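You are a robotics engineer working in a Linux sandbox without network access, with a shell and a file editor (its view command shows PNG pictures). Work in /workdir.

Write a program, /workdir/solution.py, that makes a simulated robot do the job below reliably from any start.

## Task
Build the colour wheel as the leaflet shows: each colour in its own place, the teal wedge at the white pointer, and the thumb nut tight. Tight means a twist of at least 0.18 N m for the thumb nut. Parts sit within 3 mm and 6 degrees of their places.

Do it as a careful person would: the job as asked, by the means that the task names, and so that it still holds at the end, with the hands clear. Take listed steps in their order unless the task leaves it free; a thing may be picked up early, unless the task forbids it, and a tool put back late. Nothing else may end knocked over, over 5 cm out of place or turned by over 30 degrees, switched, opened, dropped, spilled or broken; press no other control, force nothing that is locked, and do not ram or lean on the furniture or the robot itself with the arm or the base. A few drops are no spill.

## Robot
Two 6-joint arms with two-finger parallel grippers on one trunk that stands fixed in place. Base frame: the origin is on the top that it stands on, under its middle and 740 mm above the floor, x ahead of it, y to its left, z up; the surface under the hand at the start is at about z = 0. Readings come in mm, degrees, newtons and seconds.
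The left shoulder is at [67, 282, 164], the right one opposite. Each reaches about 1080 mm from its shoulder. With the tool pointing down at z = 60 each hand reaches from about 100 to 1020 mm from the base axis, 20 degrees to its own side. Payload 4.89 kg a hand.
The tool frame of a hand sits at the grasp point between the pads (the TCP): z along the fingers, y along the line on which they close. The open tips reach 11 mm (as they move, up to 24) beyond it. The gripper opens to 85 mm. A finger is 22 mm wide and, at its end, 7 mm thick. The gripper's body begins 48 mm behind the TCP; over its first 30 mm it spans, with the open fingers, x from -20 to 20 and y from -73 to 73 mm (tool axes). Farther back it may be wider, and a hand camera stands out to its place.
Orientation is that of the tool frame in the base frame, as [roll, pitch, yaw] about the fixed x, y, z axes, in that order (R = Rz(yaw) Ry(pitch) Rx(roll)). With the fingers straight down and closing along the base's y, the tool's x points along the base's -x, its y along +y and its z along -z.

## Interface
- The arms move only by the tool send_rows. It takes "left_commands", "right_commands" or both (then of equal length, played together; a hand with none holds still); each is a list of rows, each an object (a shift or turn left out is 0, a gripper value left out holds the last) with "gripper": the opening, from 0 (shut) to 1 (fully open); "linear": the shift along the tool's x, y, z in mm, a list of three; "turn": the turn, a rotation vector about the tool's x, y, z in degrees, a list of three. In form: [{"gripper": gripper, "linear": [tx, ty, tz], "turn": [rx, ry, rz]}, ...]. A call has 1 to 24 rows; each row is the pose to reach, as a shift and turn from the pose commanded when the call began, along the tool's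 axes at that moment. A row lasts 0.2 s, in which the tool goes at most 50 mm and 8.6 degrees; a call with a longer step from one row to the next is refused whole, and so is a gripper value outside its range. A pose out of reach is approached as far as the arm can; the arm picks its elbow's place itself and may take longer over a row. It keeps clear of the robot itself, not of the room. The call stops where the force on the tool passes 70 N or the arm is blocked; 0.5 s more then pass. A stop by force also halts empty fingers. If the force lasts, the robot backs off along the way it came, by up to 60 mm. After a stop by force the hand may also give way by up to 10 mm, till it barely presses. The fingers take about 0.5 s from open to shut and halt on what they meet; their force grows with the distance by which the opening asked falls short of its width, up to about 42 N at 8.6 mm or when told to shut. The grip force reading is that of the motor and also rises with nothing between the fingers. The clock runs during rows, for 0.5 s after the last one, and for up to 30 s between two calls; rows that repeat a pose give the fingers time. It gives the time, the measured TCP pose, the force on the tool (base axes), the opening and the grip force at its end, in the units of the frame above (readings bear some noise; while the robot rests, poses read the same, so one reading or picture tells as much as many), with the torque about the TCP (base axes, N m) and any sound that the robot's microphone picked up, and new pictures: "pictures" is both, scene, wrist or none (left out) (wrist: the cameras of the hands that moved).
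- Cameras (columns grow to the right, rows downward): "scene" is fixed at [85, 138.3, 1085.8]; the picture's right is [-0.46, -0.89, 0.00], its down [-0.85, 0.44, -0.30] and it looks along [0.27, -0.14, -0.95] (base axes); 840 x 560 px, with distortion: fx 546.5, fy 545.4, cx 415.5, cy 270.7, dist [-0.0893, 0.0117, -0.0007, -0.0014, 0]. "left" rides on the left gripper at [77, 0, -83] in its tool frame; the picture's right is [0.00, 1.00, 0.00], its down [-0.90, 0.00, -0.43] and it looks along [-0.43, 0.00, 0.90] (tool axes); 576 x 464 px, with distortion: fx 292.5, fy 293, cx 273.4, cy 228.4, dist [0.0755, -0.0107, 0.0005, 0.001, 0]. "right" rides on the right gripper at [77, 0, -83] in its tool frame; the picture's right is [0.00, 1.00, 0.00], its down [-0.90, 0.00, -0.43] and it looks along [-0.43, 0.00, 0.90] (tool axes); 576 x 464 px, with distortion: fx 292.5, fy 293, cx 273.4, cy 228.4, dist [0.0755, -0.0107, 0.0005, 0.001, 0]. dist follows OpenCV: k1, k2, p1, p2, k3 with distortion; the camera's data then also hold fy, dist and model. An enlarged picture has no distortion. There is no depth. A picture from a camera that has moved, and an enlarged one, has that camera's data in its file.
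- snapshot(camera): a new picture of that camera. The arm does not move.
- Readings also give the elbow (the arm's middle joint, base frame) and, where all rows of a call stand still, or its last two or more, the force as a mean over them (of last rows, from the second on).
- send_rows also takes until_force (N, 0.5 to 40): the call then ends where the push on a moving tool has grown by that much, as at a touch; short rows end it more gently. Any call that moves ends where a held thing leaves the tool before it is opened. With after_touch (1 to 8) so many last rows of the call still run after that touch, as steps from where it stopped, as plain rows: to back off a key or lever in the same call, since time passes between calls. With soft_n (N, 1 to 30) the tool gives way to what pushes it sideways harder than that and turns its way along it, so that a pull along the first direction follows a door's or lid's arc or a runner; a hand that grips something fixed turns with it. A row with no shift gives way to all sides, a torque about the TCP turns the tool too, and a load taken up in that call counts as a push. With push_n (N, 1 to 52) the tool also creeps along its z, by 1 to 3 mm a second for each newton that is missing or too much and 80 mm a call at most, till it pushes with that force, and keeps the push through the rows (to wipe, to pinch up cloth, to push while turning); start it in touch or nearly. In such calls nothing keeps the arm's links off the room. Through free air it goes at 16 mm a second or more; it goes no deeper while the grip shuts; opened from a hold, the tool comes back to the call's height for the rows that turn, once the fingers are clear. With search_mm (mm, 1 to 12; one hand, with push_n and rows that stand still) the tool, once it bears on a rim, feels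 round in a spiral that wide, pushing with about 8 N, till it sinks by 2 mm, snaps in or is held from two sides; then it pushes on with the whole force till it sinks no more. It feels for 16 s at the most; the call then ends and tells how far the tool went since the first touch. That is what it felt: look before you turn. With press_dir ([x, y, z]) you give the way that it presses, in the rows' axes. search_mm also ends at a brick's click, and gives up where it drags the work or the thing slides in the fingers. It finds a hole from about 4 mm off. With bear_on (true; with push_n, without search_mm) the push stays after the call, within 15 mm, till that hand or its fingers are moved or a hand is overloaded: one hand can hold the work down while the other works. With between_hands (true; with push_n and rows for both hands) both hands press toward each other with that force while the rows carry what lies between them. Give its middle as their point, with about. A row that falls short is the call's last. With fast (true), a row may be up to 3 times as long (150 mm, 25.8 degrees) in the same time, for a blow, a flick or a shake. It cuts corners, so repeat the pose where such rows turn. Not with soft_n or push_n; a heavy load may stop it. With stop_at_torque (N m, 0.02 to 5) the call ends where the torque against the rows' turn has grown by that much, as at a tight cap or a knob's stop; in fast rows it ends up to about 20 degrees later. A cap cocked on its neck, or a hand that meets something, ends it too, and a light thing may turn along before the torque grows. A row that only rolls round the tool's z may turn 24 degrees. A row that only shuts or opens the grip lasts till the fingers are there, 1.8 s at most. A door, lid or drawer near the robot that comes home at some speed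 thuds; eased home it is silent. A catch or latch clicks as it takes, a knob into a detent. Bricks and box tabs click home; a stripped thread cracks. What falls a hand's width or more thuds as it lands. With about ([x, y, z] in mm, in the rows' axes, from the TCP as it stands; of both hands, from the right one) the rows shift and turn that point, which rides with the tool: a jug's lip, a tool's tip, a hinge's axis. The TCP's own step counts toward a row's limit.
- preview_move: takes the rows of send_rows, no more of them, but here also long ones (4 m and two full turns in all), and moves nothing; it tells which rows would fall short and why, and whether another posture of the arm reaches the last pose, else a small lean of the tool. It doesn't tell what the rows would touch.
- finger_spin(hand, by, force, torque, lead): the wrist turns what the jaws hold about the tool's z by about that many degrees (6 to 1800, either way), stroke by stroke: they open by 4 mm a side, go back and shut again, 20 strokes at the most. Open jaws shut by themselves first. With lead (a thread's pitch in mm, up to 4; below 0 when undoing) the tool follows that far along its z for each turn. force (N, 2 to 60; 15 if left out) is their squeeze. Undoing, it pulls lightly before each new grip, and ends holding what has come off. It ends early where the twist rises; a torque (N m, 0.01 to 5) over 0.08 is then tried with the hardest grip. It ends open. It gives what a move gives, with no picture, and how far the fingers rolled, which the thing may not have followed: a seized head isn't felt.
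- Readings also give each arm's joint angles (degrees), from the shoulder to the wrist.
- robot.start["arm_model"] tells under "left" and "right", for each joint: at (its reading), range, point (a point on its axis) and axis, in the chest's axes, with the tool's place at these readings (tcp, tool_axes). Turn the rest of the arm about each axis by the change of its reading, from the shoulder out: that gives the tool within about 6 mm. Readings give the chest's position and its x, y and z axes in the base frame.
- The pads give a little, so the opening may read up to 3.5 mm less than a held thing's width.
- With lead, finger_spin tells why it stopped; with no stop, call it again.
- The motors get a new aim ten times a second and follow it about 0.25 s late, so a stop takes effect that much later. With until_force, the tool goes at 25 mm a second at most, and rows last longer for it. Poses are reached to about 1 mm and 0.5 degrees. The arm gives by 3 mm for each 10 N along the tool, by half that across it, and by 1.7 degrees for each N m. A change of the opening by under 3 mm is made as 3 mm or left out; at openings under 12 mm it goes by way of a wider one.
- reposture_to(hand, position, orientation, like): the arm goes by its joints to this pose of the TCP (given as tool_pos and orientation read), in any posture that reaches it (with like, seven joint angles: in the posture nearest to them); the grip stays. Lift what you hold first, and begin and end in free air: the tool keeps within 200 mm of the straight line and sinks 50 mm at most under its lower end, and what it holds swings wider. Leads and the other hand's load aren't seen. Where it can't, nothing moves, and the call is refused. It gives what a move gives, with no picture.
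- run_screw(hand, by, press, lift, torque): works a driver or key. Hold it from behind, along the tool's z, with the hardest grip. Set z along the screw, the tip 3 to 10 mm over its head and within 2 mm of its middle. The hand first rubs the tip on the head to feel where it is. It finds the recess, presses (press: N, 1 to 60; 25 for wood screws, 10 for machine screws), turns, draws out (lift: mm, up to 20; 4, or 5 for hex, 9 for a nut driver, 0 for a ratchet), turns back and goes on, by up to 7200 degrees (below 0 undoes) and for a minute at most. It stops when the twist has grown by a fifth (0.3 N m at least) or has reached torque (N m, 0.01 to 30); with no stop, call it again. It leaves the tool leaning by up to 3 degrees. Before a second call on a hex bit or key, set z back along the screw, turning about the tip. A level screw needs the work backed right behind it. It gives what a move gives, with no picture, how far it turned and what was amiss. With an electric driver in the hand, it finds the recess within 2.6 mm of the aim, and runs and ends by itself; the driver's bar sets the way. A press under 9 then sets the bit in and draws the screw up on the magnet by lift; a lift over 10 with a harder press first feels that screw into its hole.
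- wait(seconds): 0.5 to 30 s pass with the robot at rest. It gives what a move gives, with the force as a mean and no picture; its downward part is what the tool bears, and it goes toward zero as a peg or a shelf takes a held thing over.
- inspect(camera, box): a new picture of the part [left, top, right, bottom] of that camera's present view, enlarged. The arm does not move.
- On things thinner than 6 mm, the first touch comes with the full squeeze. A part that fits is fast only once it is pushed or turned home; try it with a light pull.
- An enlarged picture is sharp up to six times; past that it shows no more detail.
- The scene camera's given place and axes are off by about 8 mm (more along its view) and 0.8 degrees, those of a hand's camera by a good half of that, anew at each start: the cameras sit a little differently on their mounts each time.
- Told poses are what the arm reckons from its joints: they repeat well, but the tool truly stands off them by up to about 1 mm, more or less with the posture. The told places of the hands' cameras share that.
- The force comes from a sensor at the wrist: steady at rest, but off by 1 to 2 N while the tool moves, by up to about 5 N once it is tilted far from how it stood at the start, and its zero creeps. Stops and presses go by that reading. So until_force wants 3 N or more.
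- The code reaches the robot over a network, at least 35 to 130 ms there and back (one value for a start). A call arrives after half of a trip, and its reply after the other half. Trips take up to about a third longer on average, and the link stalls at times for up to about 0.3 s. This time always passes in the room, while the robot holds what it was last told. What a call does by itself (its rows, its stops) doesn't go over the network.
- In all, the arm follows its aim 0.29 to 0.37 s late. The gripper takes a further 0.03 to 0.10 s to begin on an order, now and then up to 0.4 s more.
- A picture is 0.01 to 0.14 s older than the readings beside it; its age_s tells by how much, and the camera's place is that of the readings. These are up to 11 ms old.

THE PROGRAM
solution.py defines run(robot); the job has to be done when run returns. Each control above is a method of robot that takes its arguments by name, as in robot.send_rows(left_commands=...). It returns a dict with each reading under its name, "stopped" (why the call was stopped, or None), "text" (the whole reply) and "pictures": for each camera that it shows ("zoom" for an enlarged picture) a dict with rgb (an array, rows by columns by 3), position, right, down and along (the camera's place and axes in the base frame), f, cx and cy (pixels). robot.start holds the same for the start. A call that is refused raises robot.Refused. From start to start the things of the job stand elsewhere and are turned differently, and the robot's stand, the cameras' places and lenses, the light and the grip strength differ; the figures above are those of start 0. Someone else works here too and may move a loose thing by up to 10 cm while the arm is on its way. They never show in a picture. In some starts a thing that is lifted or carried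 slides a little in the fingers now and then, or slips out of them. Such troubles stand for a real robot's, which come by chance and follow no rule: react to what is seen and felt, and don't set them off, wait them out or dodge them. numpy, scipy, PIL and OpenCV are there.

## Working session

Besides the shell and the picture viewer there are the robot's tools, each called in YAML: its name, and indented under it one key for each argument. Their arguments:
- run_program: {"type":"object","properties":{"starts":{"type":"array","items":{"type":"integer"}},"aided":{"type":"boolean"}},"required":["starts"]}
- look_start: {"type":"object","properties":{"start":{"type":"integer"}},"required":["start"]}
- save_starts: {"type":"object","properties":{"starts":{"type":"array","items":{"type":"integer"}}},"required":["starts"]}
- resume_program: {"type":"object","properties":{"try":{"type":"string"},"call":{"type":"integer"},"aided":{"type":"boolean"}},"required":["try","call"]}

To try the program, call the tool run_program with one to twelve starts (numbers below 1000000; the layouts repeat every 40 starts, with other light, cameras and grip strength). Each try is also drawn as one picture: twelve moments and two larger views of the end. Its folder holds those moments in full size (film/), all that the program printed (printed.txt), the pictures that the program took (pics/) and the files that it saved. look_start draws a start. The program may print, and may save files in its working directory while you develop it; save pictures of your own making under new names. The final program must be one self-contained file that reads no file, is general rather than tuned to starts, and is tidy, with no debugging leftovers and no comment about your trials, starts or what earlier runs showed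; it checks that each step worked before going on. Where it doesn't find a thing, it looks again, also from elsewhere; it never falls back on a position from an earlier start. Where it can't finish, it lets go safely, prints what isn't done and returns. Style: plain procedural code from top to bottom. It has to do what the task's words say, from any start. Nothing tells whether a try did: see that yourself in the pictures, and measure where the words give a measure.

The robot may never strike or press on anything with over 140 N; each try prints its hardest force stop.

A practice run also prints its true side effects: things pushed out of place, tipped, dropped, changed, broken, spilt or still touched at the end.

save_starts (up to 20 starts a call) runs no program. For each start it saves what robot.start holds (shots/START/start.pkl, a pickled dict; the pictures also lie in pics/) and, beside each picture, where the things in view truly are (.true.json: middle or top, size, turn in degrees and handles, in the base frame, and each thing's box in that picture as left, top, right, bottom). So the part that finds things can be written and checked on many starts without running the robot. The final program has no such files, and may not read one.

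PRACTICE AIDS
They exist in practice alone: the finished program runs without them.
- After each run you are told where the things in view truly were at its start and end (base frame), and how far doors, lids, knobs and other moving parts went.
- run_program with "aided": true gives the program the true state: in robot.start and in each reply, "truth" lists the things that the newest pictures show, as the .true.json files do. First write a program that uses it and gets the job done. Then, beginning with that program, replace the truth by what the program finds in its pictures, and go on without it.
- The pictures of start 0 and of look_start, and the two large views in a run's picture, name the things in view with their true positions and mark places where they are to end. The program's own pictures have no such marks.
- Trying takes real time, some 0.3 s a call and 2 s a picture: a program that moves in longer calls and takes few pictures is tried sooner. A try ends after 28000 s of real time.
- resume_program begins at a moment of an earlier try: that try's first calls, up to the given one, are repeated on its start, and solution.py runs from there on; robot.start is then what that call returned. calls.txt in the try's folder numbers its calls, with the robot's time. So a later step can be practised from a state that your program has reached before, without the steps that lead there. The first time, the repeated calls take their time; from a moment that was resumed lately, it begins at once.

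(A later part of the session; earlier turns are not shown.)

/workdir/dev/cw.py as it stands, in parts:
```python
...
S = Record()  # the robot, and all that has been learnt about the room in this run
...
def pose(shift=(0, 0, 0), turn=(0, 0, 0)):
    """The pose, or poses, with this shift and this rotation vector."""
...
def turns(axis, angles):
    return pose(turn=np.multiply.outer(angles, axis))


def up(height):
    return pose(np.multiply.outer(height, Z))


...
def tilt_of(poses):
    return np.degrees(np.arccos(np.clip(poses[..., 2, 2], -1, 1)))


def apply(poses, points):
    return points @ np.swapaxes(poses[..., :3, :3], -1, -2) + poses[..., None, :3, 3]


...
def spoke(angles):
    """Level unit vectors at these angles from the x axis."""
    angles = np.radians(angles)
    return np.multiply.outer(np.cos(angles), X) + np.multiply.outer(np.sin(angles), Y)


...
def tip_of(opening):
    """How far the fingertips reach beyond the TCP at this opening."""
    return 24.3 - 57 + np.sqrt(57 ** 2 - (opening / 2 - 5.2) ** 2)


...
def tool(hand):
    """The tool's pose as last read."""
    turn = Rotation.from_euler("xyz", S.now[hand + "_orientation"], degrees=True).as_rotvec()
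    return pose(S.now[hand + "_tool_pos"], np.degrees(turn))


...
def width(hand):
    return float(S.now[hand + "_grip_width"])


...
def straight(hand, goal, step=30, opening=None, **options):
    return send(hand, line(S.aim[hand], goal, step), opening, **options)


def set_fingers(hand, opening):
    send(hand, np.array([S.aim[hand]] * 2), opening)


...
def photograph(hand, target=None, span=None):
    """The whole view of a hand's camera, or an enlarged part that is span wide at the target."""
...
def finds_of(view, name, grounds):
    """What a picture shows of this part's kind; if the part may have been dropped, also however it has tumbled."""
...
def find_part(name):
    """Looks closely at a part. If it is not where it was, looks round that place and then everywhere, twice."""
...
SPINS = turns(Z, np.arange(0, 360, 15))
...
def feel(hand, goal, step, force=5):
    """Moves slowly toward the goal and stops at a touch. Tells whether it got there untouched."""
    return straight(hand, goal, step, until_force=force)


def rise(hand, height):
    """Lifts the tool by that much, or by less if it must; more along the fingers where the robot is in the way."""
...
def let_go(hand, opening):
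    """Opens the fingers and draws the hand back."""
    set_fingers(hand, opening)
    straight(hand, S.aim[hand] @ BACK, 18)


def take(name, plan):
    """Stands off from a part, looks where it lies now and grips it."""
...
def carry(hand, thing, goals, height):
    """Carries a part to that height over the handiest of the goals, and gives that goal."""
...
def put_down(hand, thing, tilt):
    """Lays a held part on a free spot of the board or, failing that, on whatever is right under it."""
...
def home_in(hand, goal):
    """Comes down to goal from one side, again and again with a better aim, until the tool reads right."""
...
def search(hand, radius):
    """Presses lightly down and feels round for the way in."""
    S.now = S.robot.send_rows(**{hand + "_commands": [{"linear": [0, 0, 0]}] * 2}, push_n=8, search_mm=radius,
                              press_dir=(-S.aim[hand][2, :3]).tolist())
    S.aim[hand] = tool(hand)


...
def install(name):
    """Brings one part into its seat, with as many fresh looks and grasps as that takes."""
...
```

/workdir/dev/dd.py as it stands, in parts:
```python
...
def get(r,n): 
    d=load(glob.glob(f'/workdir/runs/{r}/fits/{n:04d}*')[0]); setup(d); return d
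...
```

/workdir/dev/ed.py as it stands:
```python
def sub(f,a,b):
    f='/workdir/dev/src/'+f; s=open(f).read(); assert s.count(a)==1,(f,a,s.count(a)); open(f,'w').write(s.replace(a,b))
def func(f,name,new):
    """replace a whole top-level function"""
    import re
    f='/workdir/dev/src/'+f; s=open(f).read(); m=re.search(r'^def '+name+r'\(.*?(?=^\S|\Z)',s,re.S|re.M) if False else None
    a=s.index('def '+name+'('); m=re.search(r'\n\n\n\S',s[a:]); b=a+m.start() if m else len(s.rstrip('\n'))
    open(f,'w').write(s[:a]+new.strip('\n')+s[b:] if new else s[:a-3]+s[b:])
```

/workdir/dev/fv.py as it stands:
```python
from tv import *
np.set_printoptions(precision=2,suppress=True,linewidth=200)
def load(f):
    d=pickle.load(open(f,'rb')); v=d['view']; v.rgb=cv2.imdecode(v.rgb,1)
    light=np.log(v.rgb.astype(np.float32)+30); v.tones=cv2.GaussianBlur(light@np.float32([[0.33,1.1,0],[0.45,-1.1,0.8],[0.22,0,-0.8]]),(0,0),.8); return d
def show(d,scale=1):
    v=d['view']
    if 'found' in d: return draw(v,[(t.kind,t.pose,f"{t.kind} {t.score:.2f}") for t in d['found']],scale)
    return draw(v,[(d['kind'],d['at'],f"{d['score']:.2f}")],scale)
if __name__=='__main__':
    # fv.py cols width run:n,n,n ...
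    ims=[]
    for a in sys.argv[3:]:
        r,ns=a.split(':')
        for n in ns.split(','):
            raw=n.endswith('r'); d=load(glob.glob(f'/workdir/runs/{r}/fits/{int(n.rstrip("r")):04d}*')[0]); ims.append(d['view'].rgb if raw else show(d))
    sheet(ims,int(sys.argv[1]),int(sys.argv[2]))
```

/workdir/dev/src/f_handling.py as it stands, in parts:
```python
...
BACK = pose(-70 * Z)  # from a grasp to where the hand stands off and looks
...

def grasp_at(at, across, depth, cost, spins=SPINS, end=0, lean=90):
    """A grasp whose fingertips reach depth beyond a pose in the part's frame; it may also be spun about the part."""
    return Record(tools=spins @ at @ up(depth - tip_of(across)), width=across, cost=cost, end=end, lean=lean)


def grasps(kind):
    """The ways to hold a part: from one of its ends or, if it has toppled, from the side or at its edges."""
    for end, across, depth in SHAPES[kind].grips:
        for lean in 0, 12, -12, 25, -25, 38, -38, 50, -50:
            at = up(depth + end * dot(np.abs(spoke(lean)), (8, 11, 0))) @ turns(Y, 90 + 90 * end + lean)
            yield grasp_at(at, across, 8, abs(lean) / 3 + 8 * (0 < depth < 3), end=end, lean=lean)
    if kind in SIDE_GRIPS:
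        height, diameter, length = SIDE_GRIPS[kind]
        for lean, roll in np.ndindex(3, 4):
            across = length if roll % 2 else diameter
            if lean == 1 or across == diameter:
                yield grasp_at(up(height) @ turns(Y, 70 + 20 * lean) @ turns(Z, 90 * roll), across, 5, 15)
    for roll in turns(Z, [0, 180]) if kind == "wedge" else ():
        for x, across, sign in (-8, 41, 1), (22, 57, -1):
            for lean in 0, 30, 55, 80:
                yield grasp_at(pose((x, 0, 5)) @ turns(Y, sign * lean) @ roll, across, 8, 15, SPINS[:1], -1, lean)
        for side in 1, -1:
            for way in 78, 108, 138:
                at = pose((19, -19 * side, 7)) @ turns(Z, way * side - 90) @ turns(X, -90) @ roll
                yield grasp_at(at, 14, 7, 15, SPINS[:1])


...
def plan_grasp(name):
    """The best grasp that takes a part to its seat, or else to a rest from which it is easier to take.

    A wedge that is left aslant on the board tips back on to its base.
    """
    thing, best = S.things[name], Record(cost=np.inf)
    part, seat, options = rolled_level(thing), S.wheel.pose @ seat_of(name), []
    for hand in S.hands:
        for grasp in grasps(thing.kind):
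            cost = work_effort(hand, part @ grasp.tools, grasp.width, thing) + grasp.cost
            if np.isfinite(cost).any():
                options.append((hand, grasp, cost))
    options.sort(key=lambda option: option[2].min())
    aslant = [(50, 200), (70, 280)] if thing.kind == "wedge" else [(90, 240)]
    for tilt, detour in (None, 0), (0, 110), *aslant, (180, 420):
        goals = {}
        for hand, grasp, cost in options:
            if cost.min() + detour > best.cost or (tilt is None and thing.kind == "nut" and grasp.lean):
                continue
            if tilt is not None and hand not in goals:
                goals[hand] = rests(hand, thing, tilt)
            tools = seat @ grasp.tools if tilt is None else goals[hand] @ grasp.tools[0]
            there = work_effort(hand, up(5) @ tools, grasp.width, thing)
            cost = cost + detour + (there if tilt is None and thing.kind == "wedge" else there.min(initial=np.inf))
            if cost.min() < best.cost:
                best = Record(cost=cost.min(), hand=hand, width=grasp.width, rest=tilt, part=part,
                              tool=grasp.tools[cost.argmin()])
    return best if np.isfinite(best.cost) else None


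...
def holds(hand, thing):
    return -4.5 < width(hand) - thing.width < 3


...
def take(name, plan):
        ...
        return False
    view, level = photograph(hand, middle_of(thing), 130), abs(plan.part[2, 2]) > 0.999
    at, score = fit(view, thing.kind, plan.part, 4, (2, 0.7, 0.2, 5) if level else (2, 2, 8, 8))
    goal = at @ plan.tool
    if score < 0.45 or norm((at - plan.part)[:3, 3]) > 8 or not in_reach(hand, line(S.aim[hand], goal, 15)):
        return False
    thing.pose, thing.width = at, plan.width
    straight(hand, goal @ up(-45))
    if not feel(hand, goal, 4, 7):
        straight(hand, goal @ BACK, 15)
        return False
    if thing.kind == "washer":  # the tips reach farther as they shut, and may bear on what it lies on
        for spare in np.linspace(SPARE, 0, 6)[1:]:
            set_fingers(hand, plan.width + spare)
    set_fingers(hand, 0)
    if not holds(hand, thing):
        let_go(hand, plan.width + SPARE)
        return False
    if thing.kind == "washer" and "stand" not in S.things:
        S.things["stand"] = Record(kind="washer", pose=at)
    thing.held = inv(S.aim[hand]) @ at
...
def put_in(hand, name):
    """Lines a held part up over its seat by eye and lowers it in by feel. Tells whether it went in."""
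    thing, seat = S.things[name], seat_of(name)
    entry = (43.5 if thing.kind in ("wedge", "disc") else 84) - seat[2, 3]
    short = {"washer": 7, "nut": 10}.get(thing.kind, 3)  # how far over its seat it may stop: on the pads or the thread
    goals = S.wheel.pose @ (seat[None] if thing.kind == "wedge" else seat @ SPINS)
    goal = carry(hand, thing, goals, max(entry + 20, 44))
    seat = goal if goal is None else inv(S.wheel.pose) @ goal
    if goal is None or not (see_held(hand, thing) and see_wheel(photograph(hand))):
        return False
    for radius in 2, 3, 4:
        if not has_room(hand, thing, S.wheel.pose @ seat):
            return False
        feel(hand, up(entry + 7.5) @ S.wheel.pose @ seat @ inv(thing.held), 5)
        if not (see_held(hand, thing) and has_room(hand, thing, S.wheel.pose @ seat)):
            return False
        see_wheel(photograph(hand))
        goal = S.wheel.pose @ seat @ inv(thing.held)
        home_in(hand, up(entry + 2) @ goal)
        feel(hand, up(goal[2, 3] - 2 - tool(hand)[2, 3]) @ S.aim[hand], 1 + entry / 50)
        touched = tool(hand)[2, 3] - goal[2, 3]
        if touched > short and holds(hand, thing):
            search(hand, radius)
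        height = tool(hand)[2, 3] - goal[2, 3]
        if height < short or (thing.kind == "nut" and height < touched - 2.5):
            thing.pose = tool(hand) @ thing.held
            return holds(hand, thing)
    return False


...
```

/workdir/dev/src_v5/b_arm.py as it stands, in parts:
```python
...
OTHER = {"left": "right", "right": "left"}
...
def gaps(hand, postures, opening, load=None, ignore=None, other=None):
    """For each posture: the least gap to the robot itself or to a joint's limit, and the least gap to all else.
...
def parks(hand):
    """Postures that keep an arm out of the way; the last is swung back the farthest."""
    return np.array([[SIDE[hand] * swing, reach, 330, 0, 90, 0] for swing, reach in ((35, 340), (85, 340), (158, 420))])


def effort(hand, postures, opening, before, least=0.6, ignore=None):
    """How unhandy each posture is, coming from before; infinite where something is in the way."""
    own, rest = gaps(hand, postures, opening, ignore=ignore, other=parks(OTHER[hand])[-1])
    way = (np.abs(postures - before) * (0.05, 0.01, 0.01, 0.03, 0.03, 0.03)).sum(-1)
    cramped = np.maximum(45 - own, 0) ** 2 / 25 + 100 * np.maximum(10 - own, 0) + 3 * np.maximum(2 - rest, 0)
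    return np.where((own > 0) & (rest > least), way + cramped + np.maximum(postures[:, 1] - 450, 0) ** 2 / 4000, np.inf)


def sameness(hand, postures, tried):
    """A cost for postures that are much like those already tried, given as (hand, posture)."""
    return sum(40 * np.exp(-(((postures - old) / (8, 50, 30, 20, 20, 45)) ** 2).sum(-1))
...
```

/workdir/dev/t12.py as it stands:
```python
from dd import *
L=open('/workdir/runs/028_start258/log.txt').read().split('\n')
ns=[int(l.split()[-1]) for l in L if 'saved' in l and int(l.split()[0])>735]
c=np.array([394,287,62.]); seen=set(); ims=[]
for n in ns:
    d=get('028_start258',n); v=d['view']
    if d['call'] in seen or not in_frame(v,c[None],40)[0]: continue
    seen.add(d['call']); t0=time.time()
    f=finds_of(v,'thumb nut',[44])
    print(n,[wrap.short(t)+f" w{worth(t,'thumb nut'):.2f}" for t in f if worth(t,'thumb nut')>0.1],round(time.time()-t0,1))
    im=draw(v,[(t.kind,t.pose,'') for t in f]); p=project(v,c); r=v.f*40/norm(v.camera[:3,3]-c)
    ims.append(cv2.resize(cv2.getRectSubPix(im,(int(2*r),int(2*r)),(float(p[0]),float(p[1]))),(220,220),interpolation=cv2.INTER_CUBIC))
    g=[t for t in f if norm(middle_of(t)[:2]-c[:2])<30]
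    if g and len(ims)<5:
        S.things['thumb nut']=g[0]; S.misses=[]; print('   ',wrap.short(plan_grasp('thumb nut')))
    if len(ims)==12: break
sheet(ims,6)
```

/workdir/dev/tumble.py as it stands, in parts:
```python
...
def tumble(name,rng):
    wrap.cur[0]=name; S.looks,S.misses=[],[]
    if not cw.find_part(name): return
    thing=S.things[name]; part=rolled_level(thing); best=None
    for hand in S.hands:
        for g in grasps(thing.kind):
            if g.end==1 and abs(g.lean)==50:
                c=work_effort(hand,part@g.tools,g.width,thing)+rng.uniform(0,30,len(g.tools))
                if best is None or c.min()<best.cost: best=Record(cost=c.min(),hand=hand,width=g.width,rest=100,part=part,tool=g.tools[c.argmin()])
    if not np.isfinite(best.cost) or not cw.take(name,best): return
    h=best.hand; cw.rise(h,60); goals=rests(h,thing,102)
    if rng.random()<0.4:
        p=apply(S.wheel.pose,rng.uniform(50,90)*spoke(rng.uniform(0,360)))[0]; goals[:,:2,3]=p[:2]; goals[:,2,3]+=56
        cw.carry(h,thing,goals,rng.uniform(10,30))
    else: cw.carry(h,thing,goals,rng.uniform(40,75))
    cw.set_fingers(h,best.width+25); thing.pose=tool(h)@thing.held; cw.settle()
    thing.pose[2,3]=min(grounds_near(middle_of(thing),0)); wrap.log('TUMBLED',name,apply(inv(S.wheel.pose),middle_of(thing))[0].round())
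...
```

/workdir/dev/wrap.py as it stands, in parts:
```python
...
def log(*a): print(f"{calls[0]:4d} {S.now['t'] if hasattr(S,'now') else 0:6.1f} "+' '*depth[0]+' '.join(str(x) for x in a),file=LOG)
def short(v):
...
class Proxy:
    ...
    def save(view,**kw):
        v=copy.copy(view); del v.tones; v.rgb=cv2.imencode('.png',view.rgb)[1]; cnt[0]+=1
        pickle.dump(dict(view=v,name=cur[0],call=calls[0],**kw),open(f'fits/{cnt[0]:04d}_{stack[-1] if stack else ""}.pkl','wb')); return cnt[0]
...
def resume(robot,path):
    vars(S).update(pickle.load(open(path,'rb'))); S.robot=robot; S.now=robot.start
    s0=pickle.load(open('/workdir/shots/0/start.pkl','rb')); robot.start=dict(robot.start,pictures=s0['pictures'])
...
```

```bash
cd /workdir; ls runs/028_start258/ck*thumb*; sed -n 718,727p runs/028_start258/calls.txt; cat > dev/nutexp.py <<'E'
import wrap,cw,pickle,numpy as np
from cw import *
from PIL import Image
from fv import load
import glob
def body(r):
    wrap.resume(r,'/workdir/runs/028_start258/ck_0710_put_in_thumb_nut.pkl')
    h='left'; t=S.things['thumb nut']; S.aim[h]=tool(h)
    d=load(glob.glob('/workdir/runs/028_start258/fits/0145*')[0]); t.held=inv(d['view'].tool)@d['at']
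    base=lambda: (tool(h)@t.held)[:3,3]
    def say(*a): print(*a,base().round(2),'F',S.now[h+'_force'],'T',S.now[h+'_wrist_torque'][2],'w',width(h))
    def pic(n): Image.fromarray(photograph(h,base(),70).rgb).save(n+'.png')
    def rows(n=2,**k):
        S.now=S.robot.send_rows(left_commands=[{'linear':[0,0,0]}]*n,**k); S.aim[h]=tool(h)
    say('start'); T0=S.aim[h]; pic('p0')
    feel(h,up(-15)@T0,1.24); say('touch'); pic('p1')
    rows(4,push_n=6); say('push6'); pic('p2')
    search(h,2); say('search',S.now['text'].split('\n')[-1][:150]); pic('p3')
    C=pose(np.r_[base()[:2]-(T0@t.held)[:2,3],0])@T0
    for off in [(0,0),(0.8,0),(-.8,0),(0,.8),(0,-.8),(1.6,0),(-1.6,0),(0,1.6),(0,-1.6),(2.5,0),(0,-2.5)]:
        straight(h,up(8)@S.aim[h],4); g=pose((*off,0))@C; home_in(h,g); p=base()[:2]
        feel(h,up(-15)@S.aim[h],1.24); z1=base()[2]; rows(4,push_n=6); z2=base()[2]
        print(off,p.round(1),'touch',z1.round(1),'push',z2.round(1),base()[:2].round(1))
    straight(h,up(8)@S.aim[h],4); home_in(h,C); feel(h,up(-15)@S.aim[h],1.24); say('centre')
    for k in range(6):
        S.now=S.robot.send_rows(left_commands=[{'turn':[0,0,10*(j+1)]} for j in range(3)],push_n=5); S.aim[h]=tool(h); say('turned',30*(k+1))
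        A=S.aim[h]; ok=feel(h,up(4)@A,1,4); say('  pull free',ok)
        if ok: feel(h,up(-12)@S.aim[h],1.24)
def main(robot): wrap.main(robot,body)
E
cat > solution.py <<'E'
import os,sys
os.environ.setdefault('OMP_NUM_THREADS','1'); os.environ.setdefault('OPENBLAS_NUM_THREADS','1')
sys.path.insert(0,'/workdir/dev')
import nutexp
def run(robot): nutexp.main(robot)
E
cd dev; python3 -c "import nutexp"
```

```text
runs/028_start258/ck_0691_install_thumb_nut.pkl
runs/028_start258/ck_0710_put_in_thumb_nut.pkl
runs/028_start258/ck_0725_tighten_thumb_nut.pkl
runs/028_start258/ck_0954_install_thumb_nut.pkl
runs/028_start258/ck_1167_install_thumb_nut.pkl
718 991.6 s wait
719 991.7 s inspect
720 992.8 s wait
721 992.9 s inspect
722 995.8 s send_rows
723 998.6 s send_rows
724 1000.4 s send_rows
725 1001.5 s wait
726 1020.7 s finger_spin
727 1022.2 s send_rows
```

resume_program:
  try: "028_start258"
  call: 723

```text
start 258: the program ran to its end; ended at 1210 s after 116 calls; force stops 0; side effects: cw nut is still touched; picture: runs/029_start258/film.png
truly, at the start (base frame, mm): teal wedge middle [183.0, -72.0, 22.0], turned -147.0 degrees; navy wedge middle [285.0, 436.0, 28.0], turned -177.0 degrees; plum wedge middle [358.0, -44.0, 28.0], turned -110.0 degrees; pink wedge middle [362.0, 430.0, 28.0], turned 90.0 degrees; red wedge middle [258.0, 50.0, 28.0], turned -80.0 degrees; coral wedge middle [458.0, 430.0, 28.0], turned -90.0 degrees; mustard wedge middle [358.0, 49.0, 28.0], turned -65.0 degrees; cream wedge middle [158.0, 571.0, 16.0], turned 36.0 degrees; brown wedge middle [462.0, 50.0, 28.0], turned 90.0 degrees; sage wedge middle [358.0, 525.0, 28.0], turned -80.0 degrees; white sample disc middle [322.0, 662.0, 23.0], turned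 82.0 degrees; grey sample disc middle [263.0, 646.0, 23.0], turned 1.0 degrees; black sample disc middle [445.0, 620.0, 23.0], turned -90.0 degrees; gold sample disc middle [460.0, 525.0, 23.0], turned -90.0 degrees; hub plate middle [465.0, -60.0, 21.0], turned -90.0 degrees; steel washer middle [330.0, -145.0, 22.0], turned -90.0 degrees
truly, at the end (base frame, mm): teal wedge middle [417.0, 240.0, 52.0], turned -90.0 degrees; navy wedge middle [405.0, 203.0, 52.0], turned -126.0 degrees; plum wedge middle [373.0, 181.0, 52.0], turned -162.0 degrees; pink wedge middle [334.0, 180.0, 52.0], turned 163.0 degrees; red wedge middle [303.0, 204.0, 52.0], turned 126.0 degrees; coral wedge middle [291.0, 241.0, 52.0], turned 90.0 degrees; mustard wedge middle [302.0, 278.0, 52.0], turned 54.0 degrees; sage wedge middle [405.0, 278.0, 52.0], turned -54.0 degrees; white sample disc middle [449.0, 337.0, 47.0], turned 25.0 degrees; grey sample disc middle [449.0, 144.0, 47.0], turned -93.0 degrees; black sample disc middle [258.0, 145.0, 47.0], turned -169.0 degrees; gold sample disc middle [257.0, 336.0, 47.0], turned -112.0 degrees; hub plate middle [354.0, 241.0, 59.0], turned -54.0 degrees; steel washer middle [354.0, 241.0, 70.0], turned -54.0 degrees; thumb nut middle [354.0, 240.0, 96.0], turned 52.0 degrees; colour wheel base middle [353.0, 241.0, 48.0], turned -90.0 degrees
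start [355.27 240.06  86.17] F [-1.1, 0.4, -0.1] T 0.02 w 29.9
touch [355.17 239.66  81.97] F [-1.3, -0.6, 0.1] T 0.01 w 29.9
push6 [354.58 239.5   79.18] F [-7.2, -0.3, 4.8] T 0.01 w 29.9
search stopped in row 2 (left hand): it sank and bears again, or is held from two sides; the commanded pose is now the measured one [354.74 239.58  79.07] F [-0.4, -0.6, 1.4] T 0.02 w 29.9
(0, 0) [354.8 239.5] touch 79.1 push 79.0 [354.  239.4]
(0.8, 0) [355.1 239.4] touch 82.0 push 79.0 [354.8 239.4]
(-0.8, 0) [353.9 239.6] touch 79.2 push 79.2 [354.3 239.7]
(0, 0.8) [355.  240.5] touch 82.0 push 79.0 [354.5 240.1]
(0, -0.8) [354.6 238.9] touch 82.2 push 79.0 [353.7 239.7]
(1.6, 0) [356.8 239.5] touch 83.0 push 83.0 [356.6 239.5]
(-1.6, 0) [352.7 239.3] touch 79.1 push 79.1 [353.  239.3]
(0, 1.6) [354.7 241.5] touch 82.9 push 82.8 [354.9 241.5]
(0, -1.6) [354.6 237.9] touch 82.8 push 82.8 [354.5 238. ]
(2.5, 0) [357.4 239.2] touch 82.7 push 82.7 [357.2 239.3]
(0, -2.5) [354.7 237. ] touch 82.9 push 82.8 [354.6 236.9]
centre [354.9  239.82  82.77] F [-1.8, -0.4, 1.1] T -0.01 w 29.9
turned 30 [353.95 240.55  82.74] F [-2.0, 0.1, 3.6] T 0.0 w 29.9
  pull free True [354.02 240.5   85.14] F [-1.6, -0.3, -0.4] T -0.01 w 29.9
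turned 60 [353.62 241.84  83.02] F [-0.7, -1.1, 3.3] T 0.02 w 29.9
  pull free True [353.43 241.96  85.02] F [-1.4, -0.3, -0.3] T 0.0 w 29.9
turned 90 [354.23 243.21  82.83] F [-2.8, 0.0, 6.6] T 0.01 w 29.9
  pull free True [354.33 243.21  84.73] F [-1.7, -0.4, -0.3] T -0.02 w 29.9
turned 120 [353.52 242.54  82.84] F [-0.7, -0.4, 0.7] T 0.0 w 29.9
  pull free True [353.32 242.54  86.54] F [-1.6, -0.7, -0.3] T -0.02 w 29.9
turned 150 [353.92 243.33  82.94] F [-1.2, -0.5, 0.6] T 0.0 w 29.9
  pull free True [353.12 242.84  86.94] F [-1.1, 0.1, -0.5] T -0.02 w 29.9
turned 180 [353.34 241.54  82.54] F [-1.7, -0.4, 0.1] T 0.0 w 29.9
  pull free True [353.04 241.64  87.34] F [-1.5, -0.1, 0.1] T 0.0 w 29.9
```

```bash
cd /workdir; grep -h "! send_rows" runs/02[0-9]_*/log.txt runs/01[5-9]_*/log.txt | grep -v "force on the tool changed" | sed -E 's/^ *[0-9]+ +[0-9.]+ +//; s/row [0-9]+ \([a-z]+ hand\)//; s/ F \[.*//; s/[-0-9.]+/N/g' | sort | uniq -c | sort -rn | head -12 | cut -c1-330; grep "sank" runs/029_start258/log.txt | cut -c1-400
```

```text
    121 ! send_rows stopped in : it sank and bears again, or is held from two sides; the commanded pose is now the measured one | the left tool went since the first touch: [N, N, N]
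     35 ! send_rows stopped in : it sank and bears again, or is held from two sides; the commanded pose is now the measured one | the right tool went since the first touch: [N, N, N]
     35 ! send_rows None | the left tool went since the first touch: [N, N, N]
     32 ! send_rows None | the right tool went since the first touch: [N, N, N]
     13 ! send_rows stopped in : the held thing left the tool; the commanded pose is now the measured one | 
      4 ! send_rows stopped in : the torque grew by the amount asked; the commanded pose is now the measured one | 
      1 ! send_rows stopped in : the held thing left the tool; the commanded pose is now the measured one | stops so far: N, the hardest at N N
      1 ! send_rows stopped in : the force on the tool passed its limit at N N (the readings are from after the stop); the commanded pose is now the measured one | stops so far: N, the hardest at N N
      1 ! send_rows None | heard: thud
  10 1007.3 ! send_rows stopped in row 2 (left hand): it sank and bears again, or is held from two sides; the commanded pose is now the measured one | the left tool went since the first touch: [-0.2, -0.1, -0.2] F [-0.4, -0.6, 1.4] T [0.05, -0.28, 0.02] P [354.6, 241.7, 115.4] w 29.9
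```

```bash
cd /workdir; python3 - <<'E'
import glob,re,collections
rows=collections.defaultdict(list)
for f in sorted(glob.glob('runs/02[2-8]_*/log.txt')):
    L=open(f).read().split('\n'); cur=''
    for i,l in enumerate(L):
        m=re.search(r' install (.*)',l)
        if m and '=' not in l: cur=m.group(1)
        if 'since the first touch' in l:
            w=re.search(r'touch: \[(.*?)\]',l).group(1); nxt=L[i+1].split()[2:6]
            rows[(cur.split()[-1],'sank' in l,' '.join(nxt[:3]) if nxt[0]=='=' else 'again')].append(float(w.split(',')[2]))
for k,v in sorted(rows.items()): print(k,len(v),sorted(v)[::max(1,len(v)//10)])
E
```

```text
('disc', False, '= put_in True') 3 [-0.8, -0.3, -0.1]
('disc', True, '= put_in True') 42 [-7.0, -6.7, -6.4, -6.3, -6.2, -6.1, -5.9, -5.6, -4.5, -0.3, 0.1]
('nut', True, '= put_in True') 2 [-4.0, -0.2]
('plate', True, '= put_in True') 1 [-33.0]
('washer', True, '= put_in True') 3 [-12.3, -11.2, -0.1]
('wedge', False, '= put_in False') 16 [-1.9, -0.6, -0.4, -0.3, -0.2, -0.1, 0.0, 0.0, 0.0, 0.2, 0.2, 0.3, 0.3, 0.8, 0.8, 0.9]
('wedge', False, '= put_in True') 11 [-5.6, -5.4, -4.6, -2.5, -2.5, -2.3, -2.0, -1.2, -1.0, -0.9, 0.7]
('wedge', False, 'again') 31 [-3.0, -1.0, -0.9, -0.7, -0.6, -0.6, -0.5, -0.3, -0.2, -0.1, 0.0]
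('wedge', True, '= put_in True') 57 [-7.6, -6.8, -6.2, -6.0, -5.8, -5.7, -5.5, -4.4, -0.5, -0.2, 0.0, 0.3]
('wedge', True, 'again') 5 [-11.3, -6.7, -6.7, -0.3, 0.0]
```

```bash
cd /workdir/dev; export OMP_NUM_THREADS=1 OPENBLAS_NUM_THREADS=1; python3 - <<'E'
from ed import *
sub('f_handling.py','''        for lean, roll in np.ndindex(3, 4):
            across = length if roll % 2 else diameter
            if lean == 1 or across == diameter:
                yield grasp_at(up(height) @ turns(Y, 70 + 20 * lean) @ turns(Z, 90 * roll), across, 5, 15)
''','''        for roll in 0, 180:
            for lean in 70, 90, 110:
                yield grasp_at(up(height) @ turns(Y, lean) @ turns(Z, roll), diameter, 5, 15)
            for depth in 5, -1:
                yield grasp_at(up(length / 2) @ turns(Y, 90) @ turns(Z, roll + 90), length, depth, 20 - depth)
''')
sub('f_handling.py','''    if not feel(hand, goal, 4, 7):
        straight(hand, goal @ BACK, 15)
        return False
    if thing.kind == "washer":  # the tips reach farther as they shut, and may bear on what it lies on
''','''    clear = feel(hand, goal @ up(-6), 4, 7) and feel(hand, goal, 1.2)
    if (inv(goal) @ S.aim[hand])[2, 3] < -3.5:
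        straight(hand, goal @ BACK, 15)
        return False
    if thing.kind == "washer" or not clear:  # the tips reach farther as they shut, so the arm needs time to give
''')
sub('f_handling.py','''"nut": 10}''','''"nut": 9.3}''')
sub('f_handling.py','''        if touched > short and holds(hand, thing):
''','''        if (touched > short or thing.kind == "nut") and holds(hand, thing):  # a nut may hang on the stud's chamfer
''')
sub('f_handling.py','''height < touched - 2.5''','''height < touched - 2.2''')
func('b_arm.py','effort','''
def effort(hand, postures, opening, before, least=0.6, ignore=None):
    """How unhandy each posture is, coming from before: very much so if it may graze something, infinite if blocked."""
    own, rest = gaps(hand, postures, opening, ignore=ignore, other=parks(OTHER[hand])[-1])
    way = (np.abs(postures - before) * (0.05, 0.01, 0.01, 0.03, 0.03, 0.03)).sum(-1)
    stretch = np.maximum(postures[:, 1] - 450, 0) ** 2 / 4000
    cramped = np.maximum(45 - own, 0) ** 2 / 25 + 100 * np.maximum(10 - own, 0) + 3 * np.maximum(2 - rest, 0)
    graze = (rest < least) * (1500 + 300 * (least - rest))
    return np.where((own > 0) & (rest > least - 2.5), way + stretch + cramped + graze, np.inf)
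''')
E
python3 build.py; python3 t12.py | head -8; python3 - <<'E'
from dd import *
for n in (143,145,149):
    d=get('027_start168',n); f=finds_of(d['view'],'washer',[44]); S.things['washer']=f[0]; S.misses=[]; t0=time.time(); print(wrap.short(f[0]),wrap.short(plan_grasp('washer')),time.time()-t0)
E
```

```text
147 ['nut[397.4 290.2  63.3]t72 s0.68 c[-14.  12.  34.] w0.39'] 3.5
    plan(left cost 278 rest 90 w27 lean 90 U[   7.  326.   81.   16.   83. -114.])
150 ['nut[397.7 290.3  63.7]t72 s0.78 c[-6.  9. 31.] w0.51'] 2.6
    plan(left cost 274 rest 90 w27 lean 90 U[  7. 326.  82.  16.  83.  66.])
153 ['nut[398.1 289.9  62.3]t72 s0.78 c[-21.   7.  26.] w0.52', 'nut[316.5 290.   58.7]t89 s0.54 c[-31.   7.  39.] w0.22'] 3.1
    plan(left cost 284 rest 90 w27 lean 90 U[  7. 328.  86.  16.  83.  67.])
156 ['nut[397.6 290.4  66.2]t72 s0.79 c[-35.   8.  27.] w0.54', 'nut[286.3 312.7  62.4]t95 s0.46 c[ 2.  6. 32.] w0.17'] 2.8
    plan(left cost 277 rest 90 w27 lean 90 U[  7. 326.  84.  16.  83.  66.])
washer[371.8  -0.5  55.3]t19 s0.91 c[  5. -13. -18.] plan(right cost 575 rest None w24 lean 12 U[ 34. 493.  80.   2.  82. 112.]) 1.119105577468872
washer[371.   -0.4  56.7]t20 s0.92 c[ 30. -13. -17.] plan(right cost 39 rest None w24 lean 12 U[ 22. 446.  79.  -1.  58. 101.]) 1.1367063522338867
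washer[371.   -0.6  55.5]t20 s0.91 c[ 43. -14. -16.] plan(right cost 76 rest None w24 lean 50 U[ 46. 525.  80.  30. 106. -43.]) 0.9130775928497314
```

```bash
cd /workdir; cat > dev/stack.py <<'E'
"""practice only: lets the stacked parts fall over the built wheel, again and again, to test the recovery"""
import wrap,cw,pickle,numpy as np
from cw import *
from PIL import Image
flag=[False]; rng=[None]
def drop(h,name):
    t=S.things[name]; r=rng[0]; flag[0]=False
    p=apply(S.wheel.pose,r.uniform(15,115)*spoke(r.uniform(0,360))+72*Z)[0]
    cw.carry(h,t,pose(p)@SPINS,r.uniform(15,45) if name!='hub plate' else r.uniform(15,30))
    cw.set_fingers(h,t.width+8); cw.set_fingers(h,0); wrap.log('DROPPED',name,apply(inv(S.wheel.pose),p)[0].round())
def rig(seed):
    rng[0]=np.random.default_rng(seed); put0,check0=cw.put_in,cw.check_seat
    def put_in(h,name):
        if flag[0] and abs(180-tilt_of(S.aim[h]))<60: drop(h,name); return False
        return put0(h,name)
    def tighten(h,nut):
        if flag[0]:
            cw.rise(h,30); drop(h,'thumb nut'); nut.pose=tool(h)@nut.held; nut.pose[2,3]=44; return False
        return True
    cw.put_in=put_in; cw.tighten=tighten; cw.check_seat=lambda h,n: n=='thumb nut' or check0(h,n)
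def cycle(name,limit=420):
    if name in S.seated: S.seated.remove(name)
    flag[0]=True; t0=S.now['t']; cw.TIME_LIMIT=t0+limit; cw.install(name); ok=name in S.seated and not flag[0]
    wrap.log('RESULT',name,ok); print(name[:3],int(ok),int(S.now['t']-t0),end='; '); cw.TIME_LIMIT=1e9
    if ok and name=='thumb nut': S.things[name].pose=up(7)@S.things[name].pose
    return ok
def aside(name):
    if name in S.seated: S.seated.remove(name)
    wrap.cur[0]=name; S.misses=[]; S.looks=[]
    p=cw.find_part(name) and cw.plan_grasp(name)
    if p and cw.take(name,p): cw.rise(p.hand,45); cw.put_down(p.hand,S.things[name],0)
def resumed(robot,seed,nuts,washers,hubs=0):
    def body(r):
        wrap.resume(r,'/workdir/runs/028_start258/ck_0710_put_in_thumb_nut.pkl')
        h='left'; S.aim[h]=tool(h); wrap.cur[0]='thumb nut'; cw.rise(h,25); print('in',cw.put_in(h,'thumb nut')); rig(seed)
        cw.let_go(h,40); ok=True
        for k in range(nuts):
            ok=cycle('thumb nut')
            if not ok: break
        if ok and washers+hubs: aside('thumb nut')
        for k in range(washers):
            ok=cycle('washer')
            if not ok: break
        if ok and hubs: aside('washer')
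        for k in range(hubs):
            if not cycle('hub plate'): break
    wrap.main(robot,body)
E
cat > solution.py <<'E'
import os,sys
os.environ.setdefault('OMP_NUM_THREADS','1'); os.environ.setdefault('OPENBLAS_NUM_THREADS','1')
sys.path.insert(0,'/workdir/dev')
import stack
def run(robot): stack.resumed(robot,1,2,3)
E
cd dev; python3 -c "import stack"
```

```text
(no output)
```

resume_program:
  try: "028_start258"
  call: 723

```text
start 258: the program ran to its end; ended at 1877 s after 608 calls; force stops 0; side effects: none; picture: runs/030_start258/film.png
truly, at the start (base frame, mm): teal wedge middle [183.0, -72.0, 22.0], turned -147.0 degrees; navy wedge middle [285.0, 436.0, 28.0], turned -177.0 degrees; plum wedge middle [358.0, -44.0, 28.0], turned -110.0 degrees; pink wedge middle [362.0, 430.0, 28.0], turned 90.0 degrees; red wedge middle [258.0, 50.0, 28.0], turned -80.0 degrees; coral wedge middle [458.0, 430.0, 28.0], turned -90.0 degrees; mustard wedge middle [358.0, 49.0, 28.0], turned -65.0 degrees; cream wedge middle [158.0, 571.0, 16.0], turned 36.0 degrees; brown wedge middle [462.0, 50.0, 28.0], turned 90.0 degrees; sage wedge middle [358.0, 525.0, 28.0], turned -80.0 degrees; white sample disc middle [322.0, 662.0, 23.0], turned 82.0 degrees; grey sample disc middle [263.0, 646.0, 23.0], turned 1.0 degrees; black sample disc middle [445.0, 620.0, 23.0], turned -90.0 degrees; gold sample disc middle [460.0, 525.0, 23.0], turned -90.0 degrees; hub plate middle [465.0, -60.0, 21.0], turned -90.0 degrees; steel washer middle [330.0, -145.0, 22.0], turned -90.0 degrees
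truly, at the end (base frame, mm): teal wedge middle [415.0, 240.0, 52.0], turned -90.0 degrees; navy wedge middle [403.0, 202.0, 52.0], turned -126.0 degrees; plum wedge middle [371.0, 180.0, 52.0], turned -162.0 degrees; pink wedge middle [332.0, 179.0, 52.0], turned 162.0 degrees; red wedge middle [301.0, 203.0, 52.0], turned 126.0 degrees; coral wedge middle [289.0, 240.0, 52.0], turned 90.0 degrees; mustard wedge middle [301.0, 277.0, 52.0], turned 54.0 degrees; cream wedge middle [332.0, 299.0, 52.0], turned 18.0 degrees; brown wedge middle [372.0, 301.0, 52.0], turned -18.0 degrees; sage wedge middle [403.0, 277.0, 52.0], turned -54.0 degrees; white sample disc middle [447.0, 336.0, 47.0], turned 26.0 degrees; grey sample disc middle [448.0, 144.0, 47.0], turned -93.0 degrees; black sample disc middle [255.0, 145.0, 47.0], turned -170.0 degrees; gold sample disc middle [256.0, 336.0, 47.0], turned -113.0 degrees; hub plate middle [351.0, 240.0, 59.0], turned -54.0 degrees; steel washer middle [263.0, 297.0, 45.0], turned -50.0 degrees
in True
thu 1 145; thu 1 240; was 0 422;
```

```bash
cd /workdir/dev; cat > lg2.sh <<'E'
#!/bin/bash
# lg2.sh run fromcall tocall : compact log
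awk -v a=$2 -v b=$3 '$1>=a && $1<=b' /workdir/runs/$1/log.txt | grep -v "saved\|fit [0-9]* see_\|fit  see_\|detect \[\]\|in_reach\|= spot\|= install\|= feel\|holds False\| take [a-z]* [a-z]* *plan\| take washer plan" | sed -E 's/stopped in row ([0-9]+) \([a-z]+ hand\): the force on the tool changed.* F /touch row \1 F /; s/stopped in row.*sank.*first touch:/SANK/; s/ T \[[^]]*\]//; s/  +/ /g' | cut -c1-${W:-150}
E
chmod +x lg2.sh; grep -n "DROPPED\|RESULT" ../runs/030_start258/log.txt; ./lg2.sh 030_start258 0 330 | grep "DROP\|plan_grasp\|take\|RESULT\|put_\|SANK" | grep -v fit
```

```text
26:  38 1059.7  DROPPED thumb nut [ 63. -20.  72.]
104: 111 1179.9 RESULT thumb nut True
120: 130 1205.9  DROPPED thumb nut [-42. 102.  72.]
294: 257 1420.8 RESULT thumb nut True
325: 305 1481.5  DROPPED washer [-82.  53.  72.]
677: 608 1876.5 RESULT washer False
 2 1000.0 put_in left thumb nut
 17 1031.4 = put_in True 
 23 1038.0 = plan_grasp plan(left cost 3 rest None w30 lean 0 U[ -8. 319. 119. 0. 90. 89.]) cpu1.2
 32 1054.2 = take True 
 38 1059.7 DROPPED thumb nut [ 63. -20. 72.]
 44 1065.9 = plan_grasp plan(left cost 143 rest 0 w30 lean 25 U[ -8. 383. 85. 17. 91. 148.]) cpu1.2
 48 1075.6 = take False 
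 52 1079.0 = plan_grasp None 
 56 1090.8 = plan_grasp plan(left cost 158 rest 0 w30 lean 38 U[ 5. 317. 85. -19. 73. 40.]) cpu1.3
 65 1107.3 = take True 
 67 1108.7 put_down left nut[408.2 231.8 65.7]t63 s0.81 c[-32. 11. 35.] 0
 78 1123.2 = put_down None 
 82 1126.8 = plan_grasp plan(left cost 6 rest None w30 lean 0 U[ 32. 354. 50. -0. 90. 30.]) 
 91 1139.4 = take True 
 93 1141.4 put_in left thumb nut
 109 1176.6 = put_in True 
 111 1179.9 RESULT thumb nut True
 115 1183.3 = plan_grasp plan(left cost 3 rest None w30 lean 0 U[ -8. 318. 120. -0. 90. 48.]) cpu1.1
 124 1200.0 = take True 
 130 1205.9 DROPPED thumb nut [-42. 102. 72.]
 179 1301.1 = plan_grasp plan(left cost 270 rest 90 w30 lean 90 U[ 52. 187. 45. 9. 106. 59.]) 
 188 1314.2 = take True 
 190 1316.0 put_down left nut[230.1 524.6 25.4]t73 s0.78 c[-3. 11. 30.] 90
 199 1327.9 = put_down None 
 203 1331.0 = plan_grasp plan(left cost 177 rest 0 w30 lean 50 U[ 84. 216. 38. 20. 53. 121.]) 
 212 1345.0 = take True 
 214 1346.9 put_down left nut[384.1 591.8 27.8]t93 s0.80 c[-18. 8. 28.] 0
 224 1363.1 = put_down None 
 228 1367.1 = plan_grasp plan(left cost 8 rest None w30 lean 0 U[ 56. 294. 50. -0. 90. -39.]) 
 237 1379.4 = take True 
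 239 1381.5 put_in left thumb nut
 255 1417.4 = put_in True 
 257 1420.8 RESULT thumb nut True
 261 1424.0 = plan_grasp plan(left cost 2 rest None w30 lean 0 U[ -9. 317. 120. -0. 90. -39.]) cpu1.1
 270 1440.8 = take True 
 272 1442.4 put_down left nut[353.2 240.2 95.2]t0 s0.88 c[-25. 9. 26.] 0
 281 1454.3 = put_down None 
 285 1458.1 = plan_grasp plan(left cost 530 rest None w24 lean 12 U[-16. 329. 93. -8. 99. -50.]) cpu1.4
 299 1475.6 = take True 
 305 1481.5 DROPPED washer [-82. 53. 72.]
 309 1484.5 = plan_grasp plan(left cost 16 rest None w24 lean 0 U[ 2. 207. 75. 0. 90. -118.]) 
 325 1506.4 = take False 
 329 1509.5 = plan_grasp plan(left cost 21 rest None w24 lean 0 U[ 2. 211. 77. 0. 90. 26.]) cpu1.4
```

```bash
cd /workdir/dev; ./lg2.sh 030_start258 305 470 | head -90; awk '$1>=305' ../runs/030_start258/log.txt | grep "fit [0-9]* take" | awk '{print $4}' | tr '\n' ' '
```

```text
 305 1481.5 DROPPED washer [-82. 53. 72.]
 305 1481.5 spot washer [271.7 293.1 46. ] 210 170 0.15
 309 1484.5 = detect [washer[270.9 291.5 52.5]t0 s0.91 c[-27. -8. -13.]] 
 309 1484.5 = plan_grasp plan(left cost 16 rest None w24 lean 0 U[ 2. 207. 75. 0. 90. -118.]) 
 313 1490.0 fit 120 take washer s0.92 d [-0.09 -0.29 0.31] r [ 0. 0. -0.]
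 325 1506.4 = take False 
 325 1506.4 spot washer [270.8 291.2 52.8] 210 170 0.15
 329 1509.5 = detect [washer[275.6 292.9 54. ]t0 s0.89 c[ 22. -16. -19.], washer[242.9 227.4 46. ]t26 s0.44 c[ 29. -10. -15.]] 
 329 1509.5 = plan_grasp plan(left cost 21 rest None w24 lean 0 U[ 2. 211. 77. 0. 90. 26.]) cpu1.4
 334 1519.5 fit 124 take washer s0.92 d [-0.81 0.8 -0.6 ] r [0. 0. 0.]
 346 1536.5 = take False 
 346 1536.5 spot washer [274.8 293.7 53.4] 210 170 0.15
 350 1539.6 = detect [washer[275.5 292.6 52.7]t0 s0.91 c[-29. -7. -14.]] 
 350 1539.6 = plan_grasp plan(left cost 21 rest None w24 lean 0 U[ 2. 211. 75. -0. 90. 165.]) cpu1.1
 354 1547.5 fit 128 take washer s0.88 d [-0.3 -0.04 0.66] r [-0. 0. 0.]
 366 1563.8 = take False 
 366 1563.8 spot washer [275.2 292.5 53.3] 210 170 0.15
 370 1566.5 = detect [washer[225. 189.3 14. ]t0 s0.36 c[ -4. -5. -13.], washer[225. 213.9 14. ]t0 s0.36 c[ -1. -4. -13.]] 
 370 1566.5 = detect [washer[276.3 292. 54.4]t0 s0.91 c[ 54. -18. -23.]] 
 370 1566.5 = plan_grasp plan(left cost 36 rest None w24 lean 12 U[ -9. 236. 79. 8. 99. 50.]) cpu1.5
 374 1574.0 fit 132 take washer s0.83 d [-0.79 0.1 -0.41] r [ 0. 0. -0.]
 386 1590.0 = take False 
 386 1590.0 spot washer [404.2 620.5 20. ] 360 380 0.25
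 390 1594.7 spot washer [224.2 619.7 20. ] 360 380 0.25
 394 1598.5 spot washer [404.9 440.5 20. ] 360 380 0.25
 398 1603.0 spot washer [224.9 439.7 20. ] 360 380 0.25
 402 1607.2 spot washer [405.8 240.5 20. ] 360 380 0.25
 406 1611.6 = detect [washer[226.6 219.2 14. ]t0 s0.40 c[ 0. -6. -12.]] 
 406 1611.6 = detect [washer[275.9 292.3 57.6]t0 s0.81 c[ 35. -16. -22.]] 
 406 1611.6 spot washer [275.9 292.3 57.6] 210 170 0.25
 410 1615.7 = detect [washer[225. 214.4 14. ]t0 s0.38 c[-20. -3. -12.]] 
 410 1615.7 = detect [washer[274.6 292.5 54.5]t0 s0.89 c[ 35. -16. -21.]] 
 410 1615.7 = plan_grasp plan(left cost 36 rest None w24 lean 0 U[ 2. 211. 77. 0. 90. 69.]) cpu1.6
 414 1622.1 fit 145 take washer s0.91 d [-0.99 0.23 -0.5 ] r [ 0. 0. -0.]
 426 1637.8 = take False 
 426 1637.8 spot washer [273.6 292.7 54. ] 210 170 0.15
 430 1640.8 = detect [washer[275.9 293.1 53.5]t0 s0.86 c[-51. -4. -11.]] 
 430 1640.8 = plan_grasp plan(left cost 40 rest None w24 lean 12 U[ -10. 237. 78. 6. 101. -118.]) cpu1.7
 435 1650.8 fit 149 take washer s0.92 d [ 0.51 -0.83 0.01] r [ 0. 0. -0.]
 447 1666.8 = take False 
 447 1666.8 spot washer [276.4 292.3 53.5] 210 170 0.15
 451 1670.0 = detect [washer[225.3 214.7 14. ]t0 s0.38 c[ -3. -5. -12.]] 
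 451 1670.0 = detect [washer[243. 227.6 45.9]t25 s0.45 c[ 12. -8. -14.], washer[266.3 294.3 48.8]t32 s0.47 c[-35. -0. -8.]] 
 451 1670.0 = plan_grasp plan(left cost 34 rest None w24 lean 25 U[-10. 209. 67. -3. 84. -28.]) cpu1.9
 455 1677.9 fit 153 take washer s0.12 d [-1. -0.11 -0.97] r [ 0.1 -0.8 0. ]
 455 1677.9 = take False 
 455 1677.9 spot washer [243. 227.6 45.9] 210 170 0.15
 459 1680.8 = detect [washer[262.7 296. 46.6]t42 s0.93 c[-29. -1. -1.]] 
 459 1680.8 = plan_grasp plan(right cost 658 rest None w24 lean 25 U[ 72. 743. 69. -8. 112. -53.]) 
 470 1715.0 send short right U [ 74. 736. 133. -7. 113. -50.] at [ 74. 734. 131. -7. 112. -50.] J [74.4, 36.4, 0.0, 78.4, 121.8, 112.2, -50.3] | 
 470 1715.0 = travel False cpu3.3
 470 1715.0 = take False cpu3.4
 470 1715.0 spot washer [262.7 296. 46.6] 210 170 0.15
120 124 128 132 145 149 153 
```

```bash
cd /workdir/dev; export OMP_NUM_THREADS=1 OPENBLAS_NUM_THREADS=1; awk '$1>=313 && $1<=386' ../runs/030_start258/log.txt | grep "holds\|!\|feel" | cut -c1-200; python3 fv.py 4 380 030_start258:120,124,128,132,145,149,153,155; sed -n 313,326p ../runs/030_start258/calls.txt | head -0
```

```text
 323 1503.1   holds False 0.0 24
 344 1532.9   holds False 0.0 24
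 364 1560.5   holds False 0.0 24
 384 1586.9   holds False 0.0 24
```

View /workdir/dev/a.png

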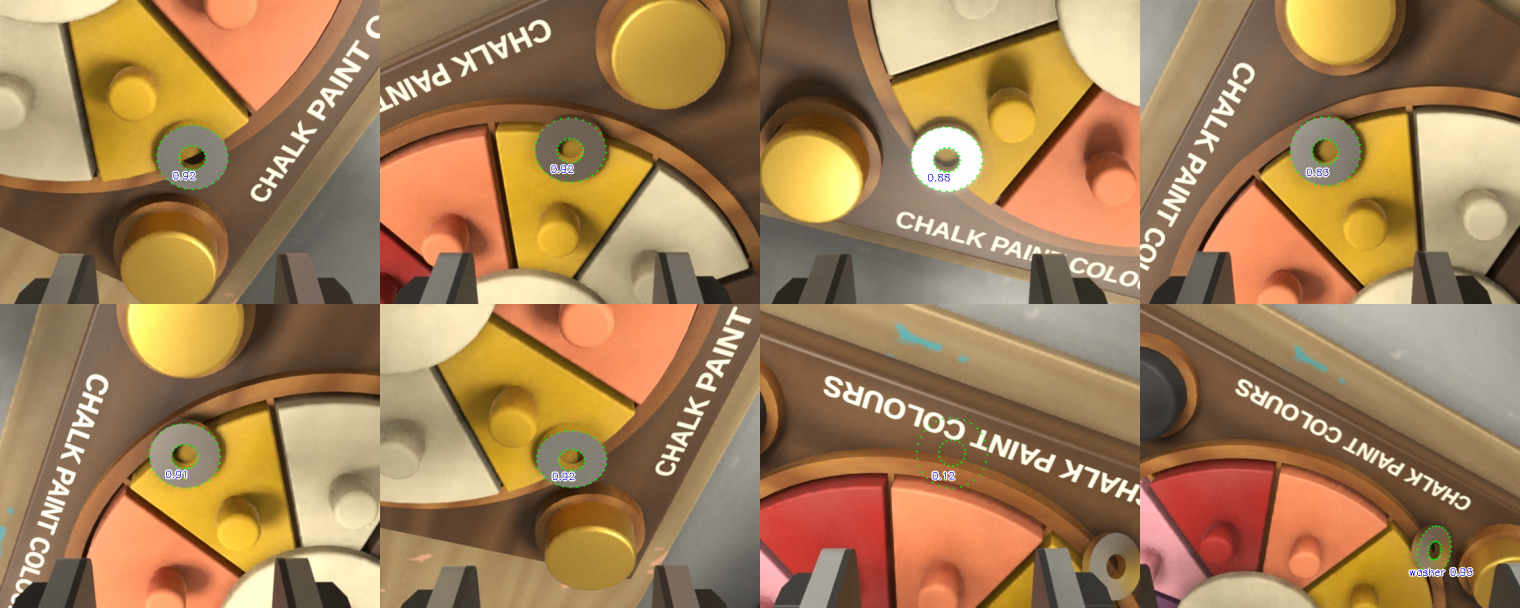

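```bash
cd /workdir/dev; export OMP_NUM_THREADS=1 OPENBLAS_NUM_THREADS=1; python3 - <<'E'
from ed import *
sub('f_handling.py','''def grasp_at(at, across, depth, cost, spins=SPINS, end=0, lean=90):
    """A grasp whose fingertips reach depth beyond a pose in the part's frame; it may also be spun about the part."""
    return Record(tools=spins @ at @ up(depth - tip_of(across)), width=across, cost=cost, end=end, lean=lean)
''','''def grasp_at(at, across, depth, cost, spins=SPINS, end=0, lean=90, shallow=False):
    """A grasp whose fingertips reach depth beyond a pose in the part's frame; it may also be spun about the part."""
    return Record(tools=spins @ at @ up(depth - tip_of(across)), width=across, cost=cost + 8 * shallow,
                  end=end, lean=lean, shallow=shallow)
''')
sub('f_handling.py','''abs(lean) / 3 + 8 * (0 < depth < 3), end=end, lean=lean)''','''abs(lean) / 3, end=end, lean=lean, shallow=0 < depth < 3)''')
sub('f_handling.py','''                              tool=grasp.tools[cost.argmin()])''','''                              tool=grasp.tools[cost.argmin()], shallow=grasp.shallow)''')
sub('f_handling.py','''    clear = feel(hand, goal @ up(-6), 4, 7) and feel(hand, goal, 1.2)
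''','''    deeper = up(3.5 * plan.shallow)  # a shallow grip feels for the surface that the part lies on
    clear = feel(hand, goal @ up(-6), 4, 7) and feel(hand, goal @ deeper, 1.2)
''')
sub('f_handling.py','''if thing.kind == "washer" or not clear:''','''if plan.shallow or not clear:''')
s=open('stack.py').read()
s=s.replace("    cw.put_in=put_in;","""    plan0=cw.plan_grasp
    def plan_grasp(name):
        p=plan0(name)
        if p and name=='washer' and norm((S.things[name].pose-S.wheel.pose)[:2,3])<5: p.shallow=False
        return p
    cw.plan_grasp=plan_grasp
    cw.put_in=put_in;""").replace("limit=420","limit=300")
open('stack.py','w').write(s)
s=open('tumble.py').read().replace("rest=100,part=part,","rest=100,part=part,shallow=False,"); open('tumble.py','w').write(s)
E
python3 build.py; cd ..; sed -i 's/resumed(robot,1,2,3)/resumed(robot,2,0,6)/' solution.py
```

```text
(no output)
```

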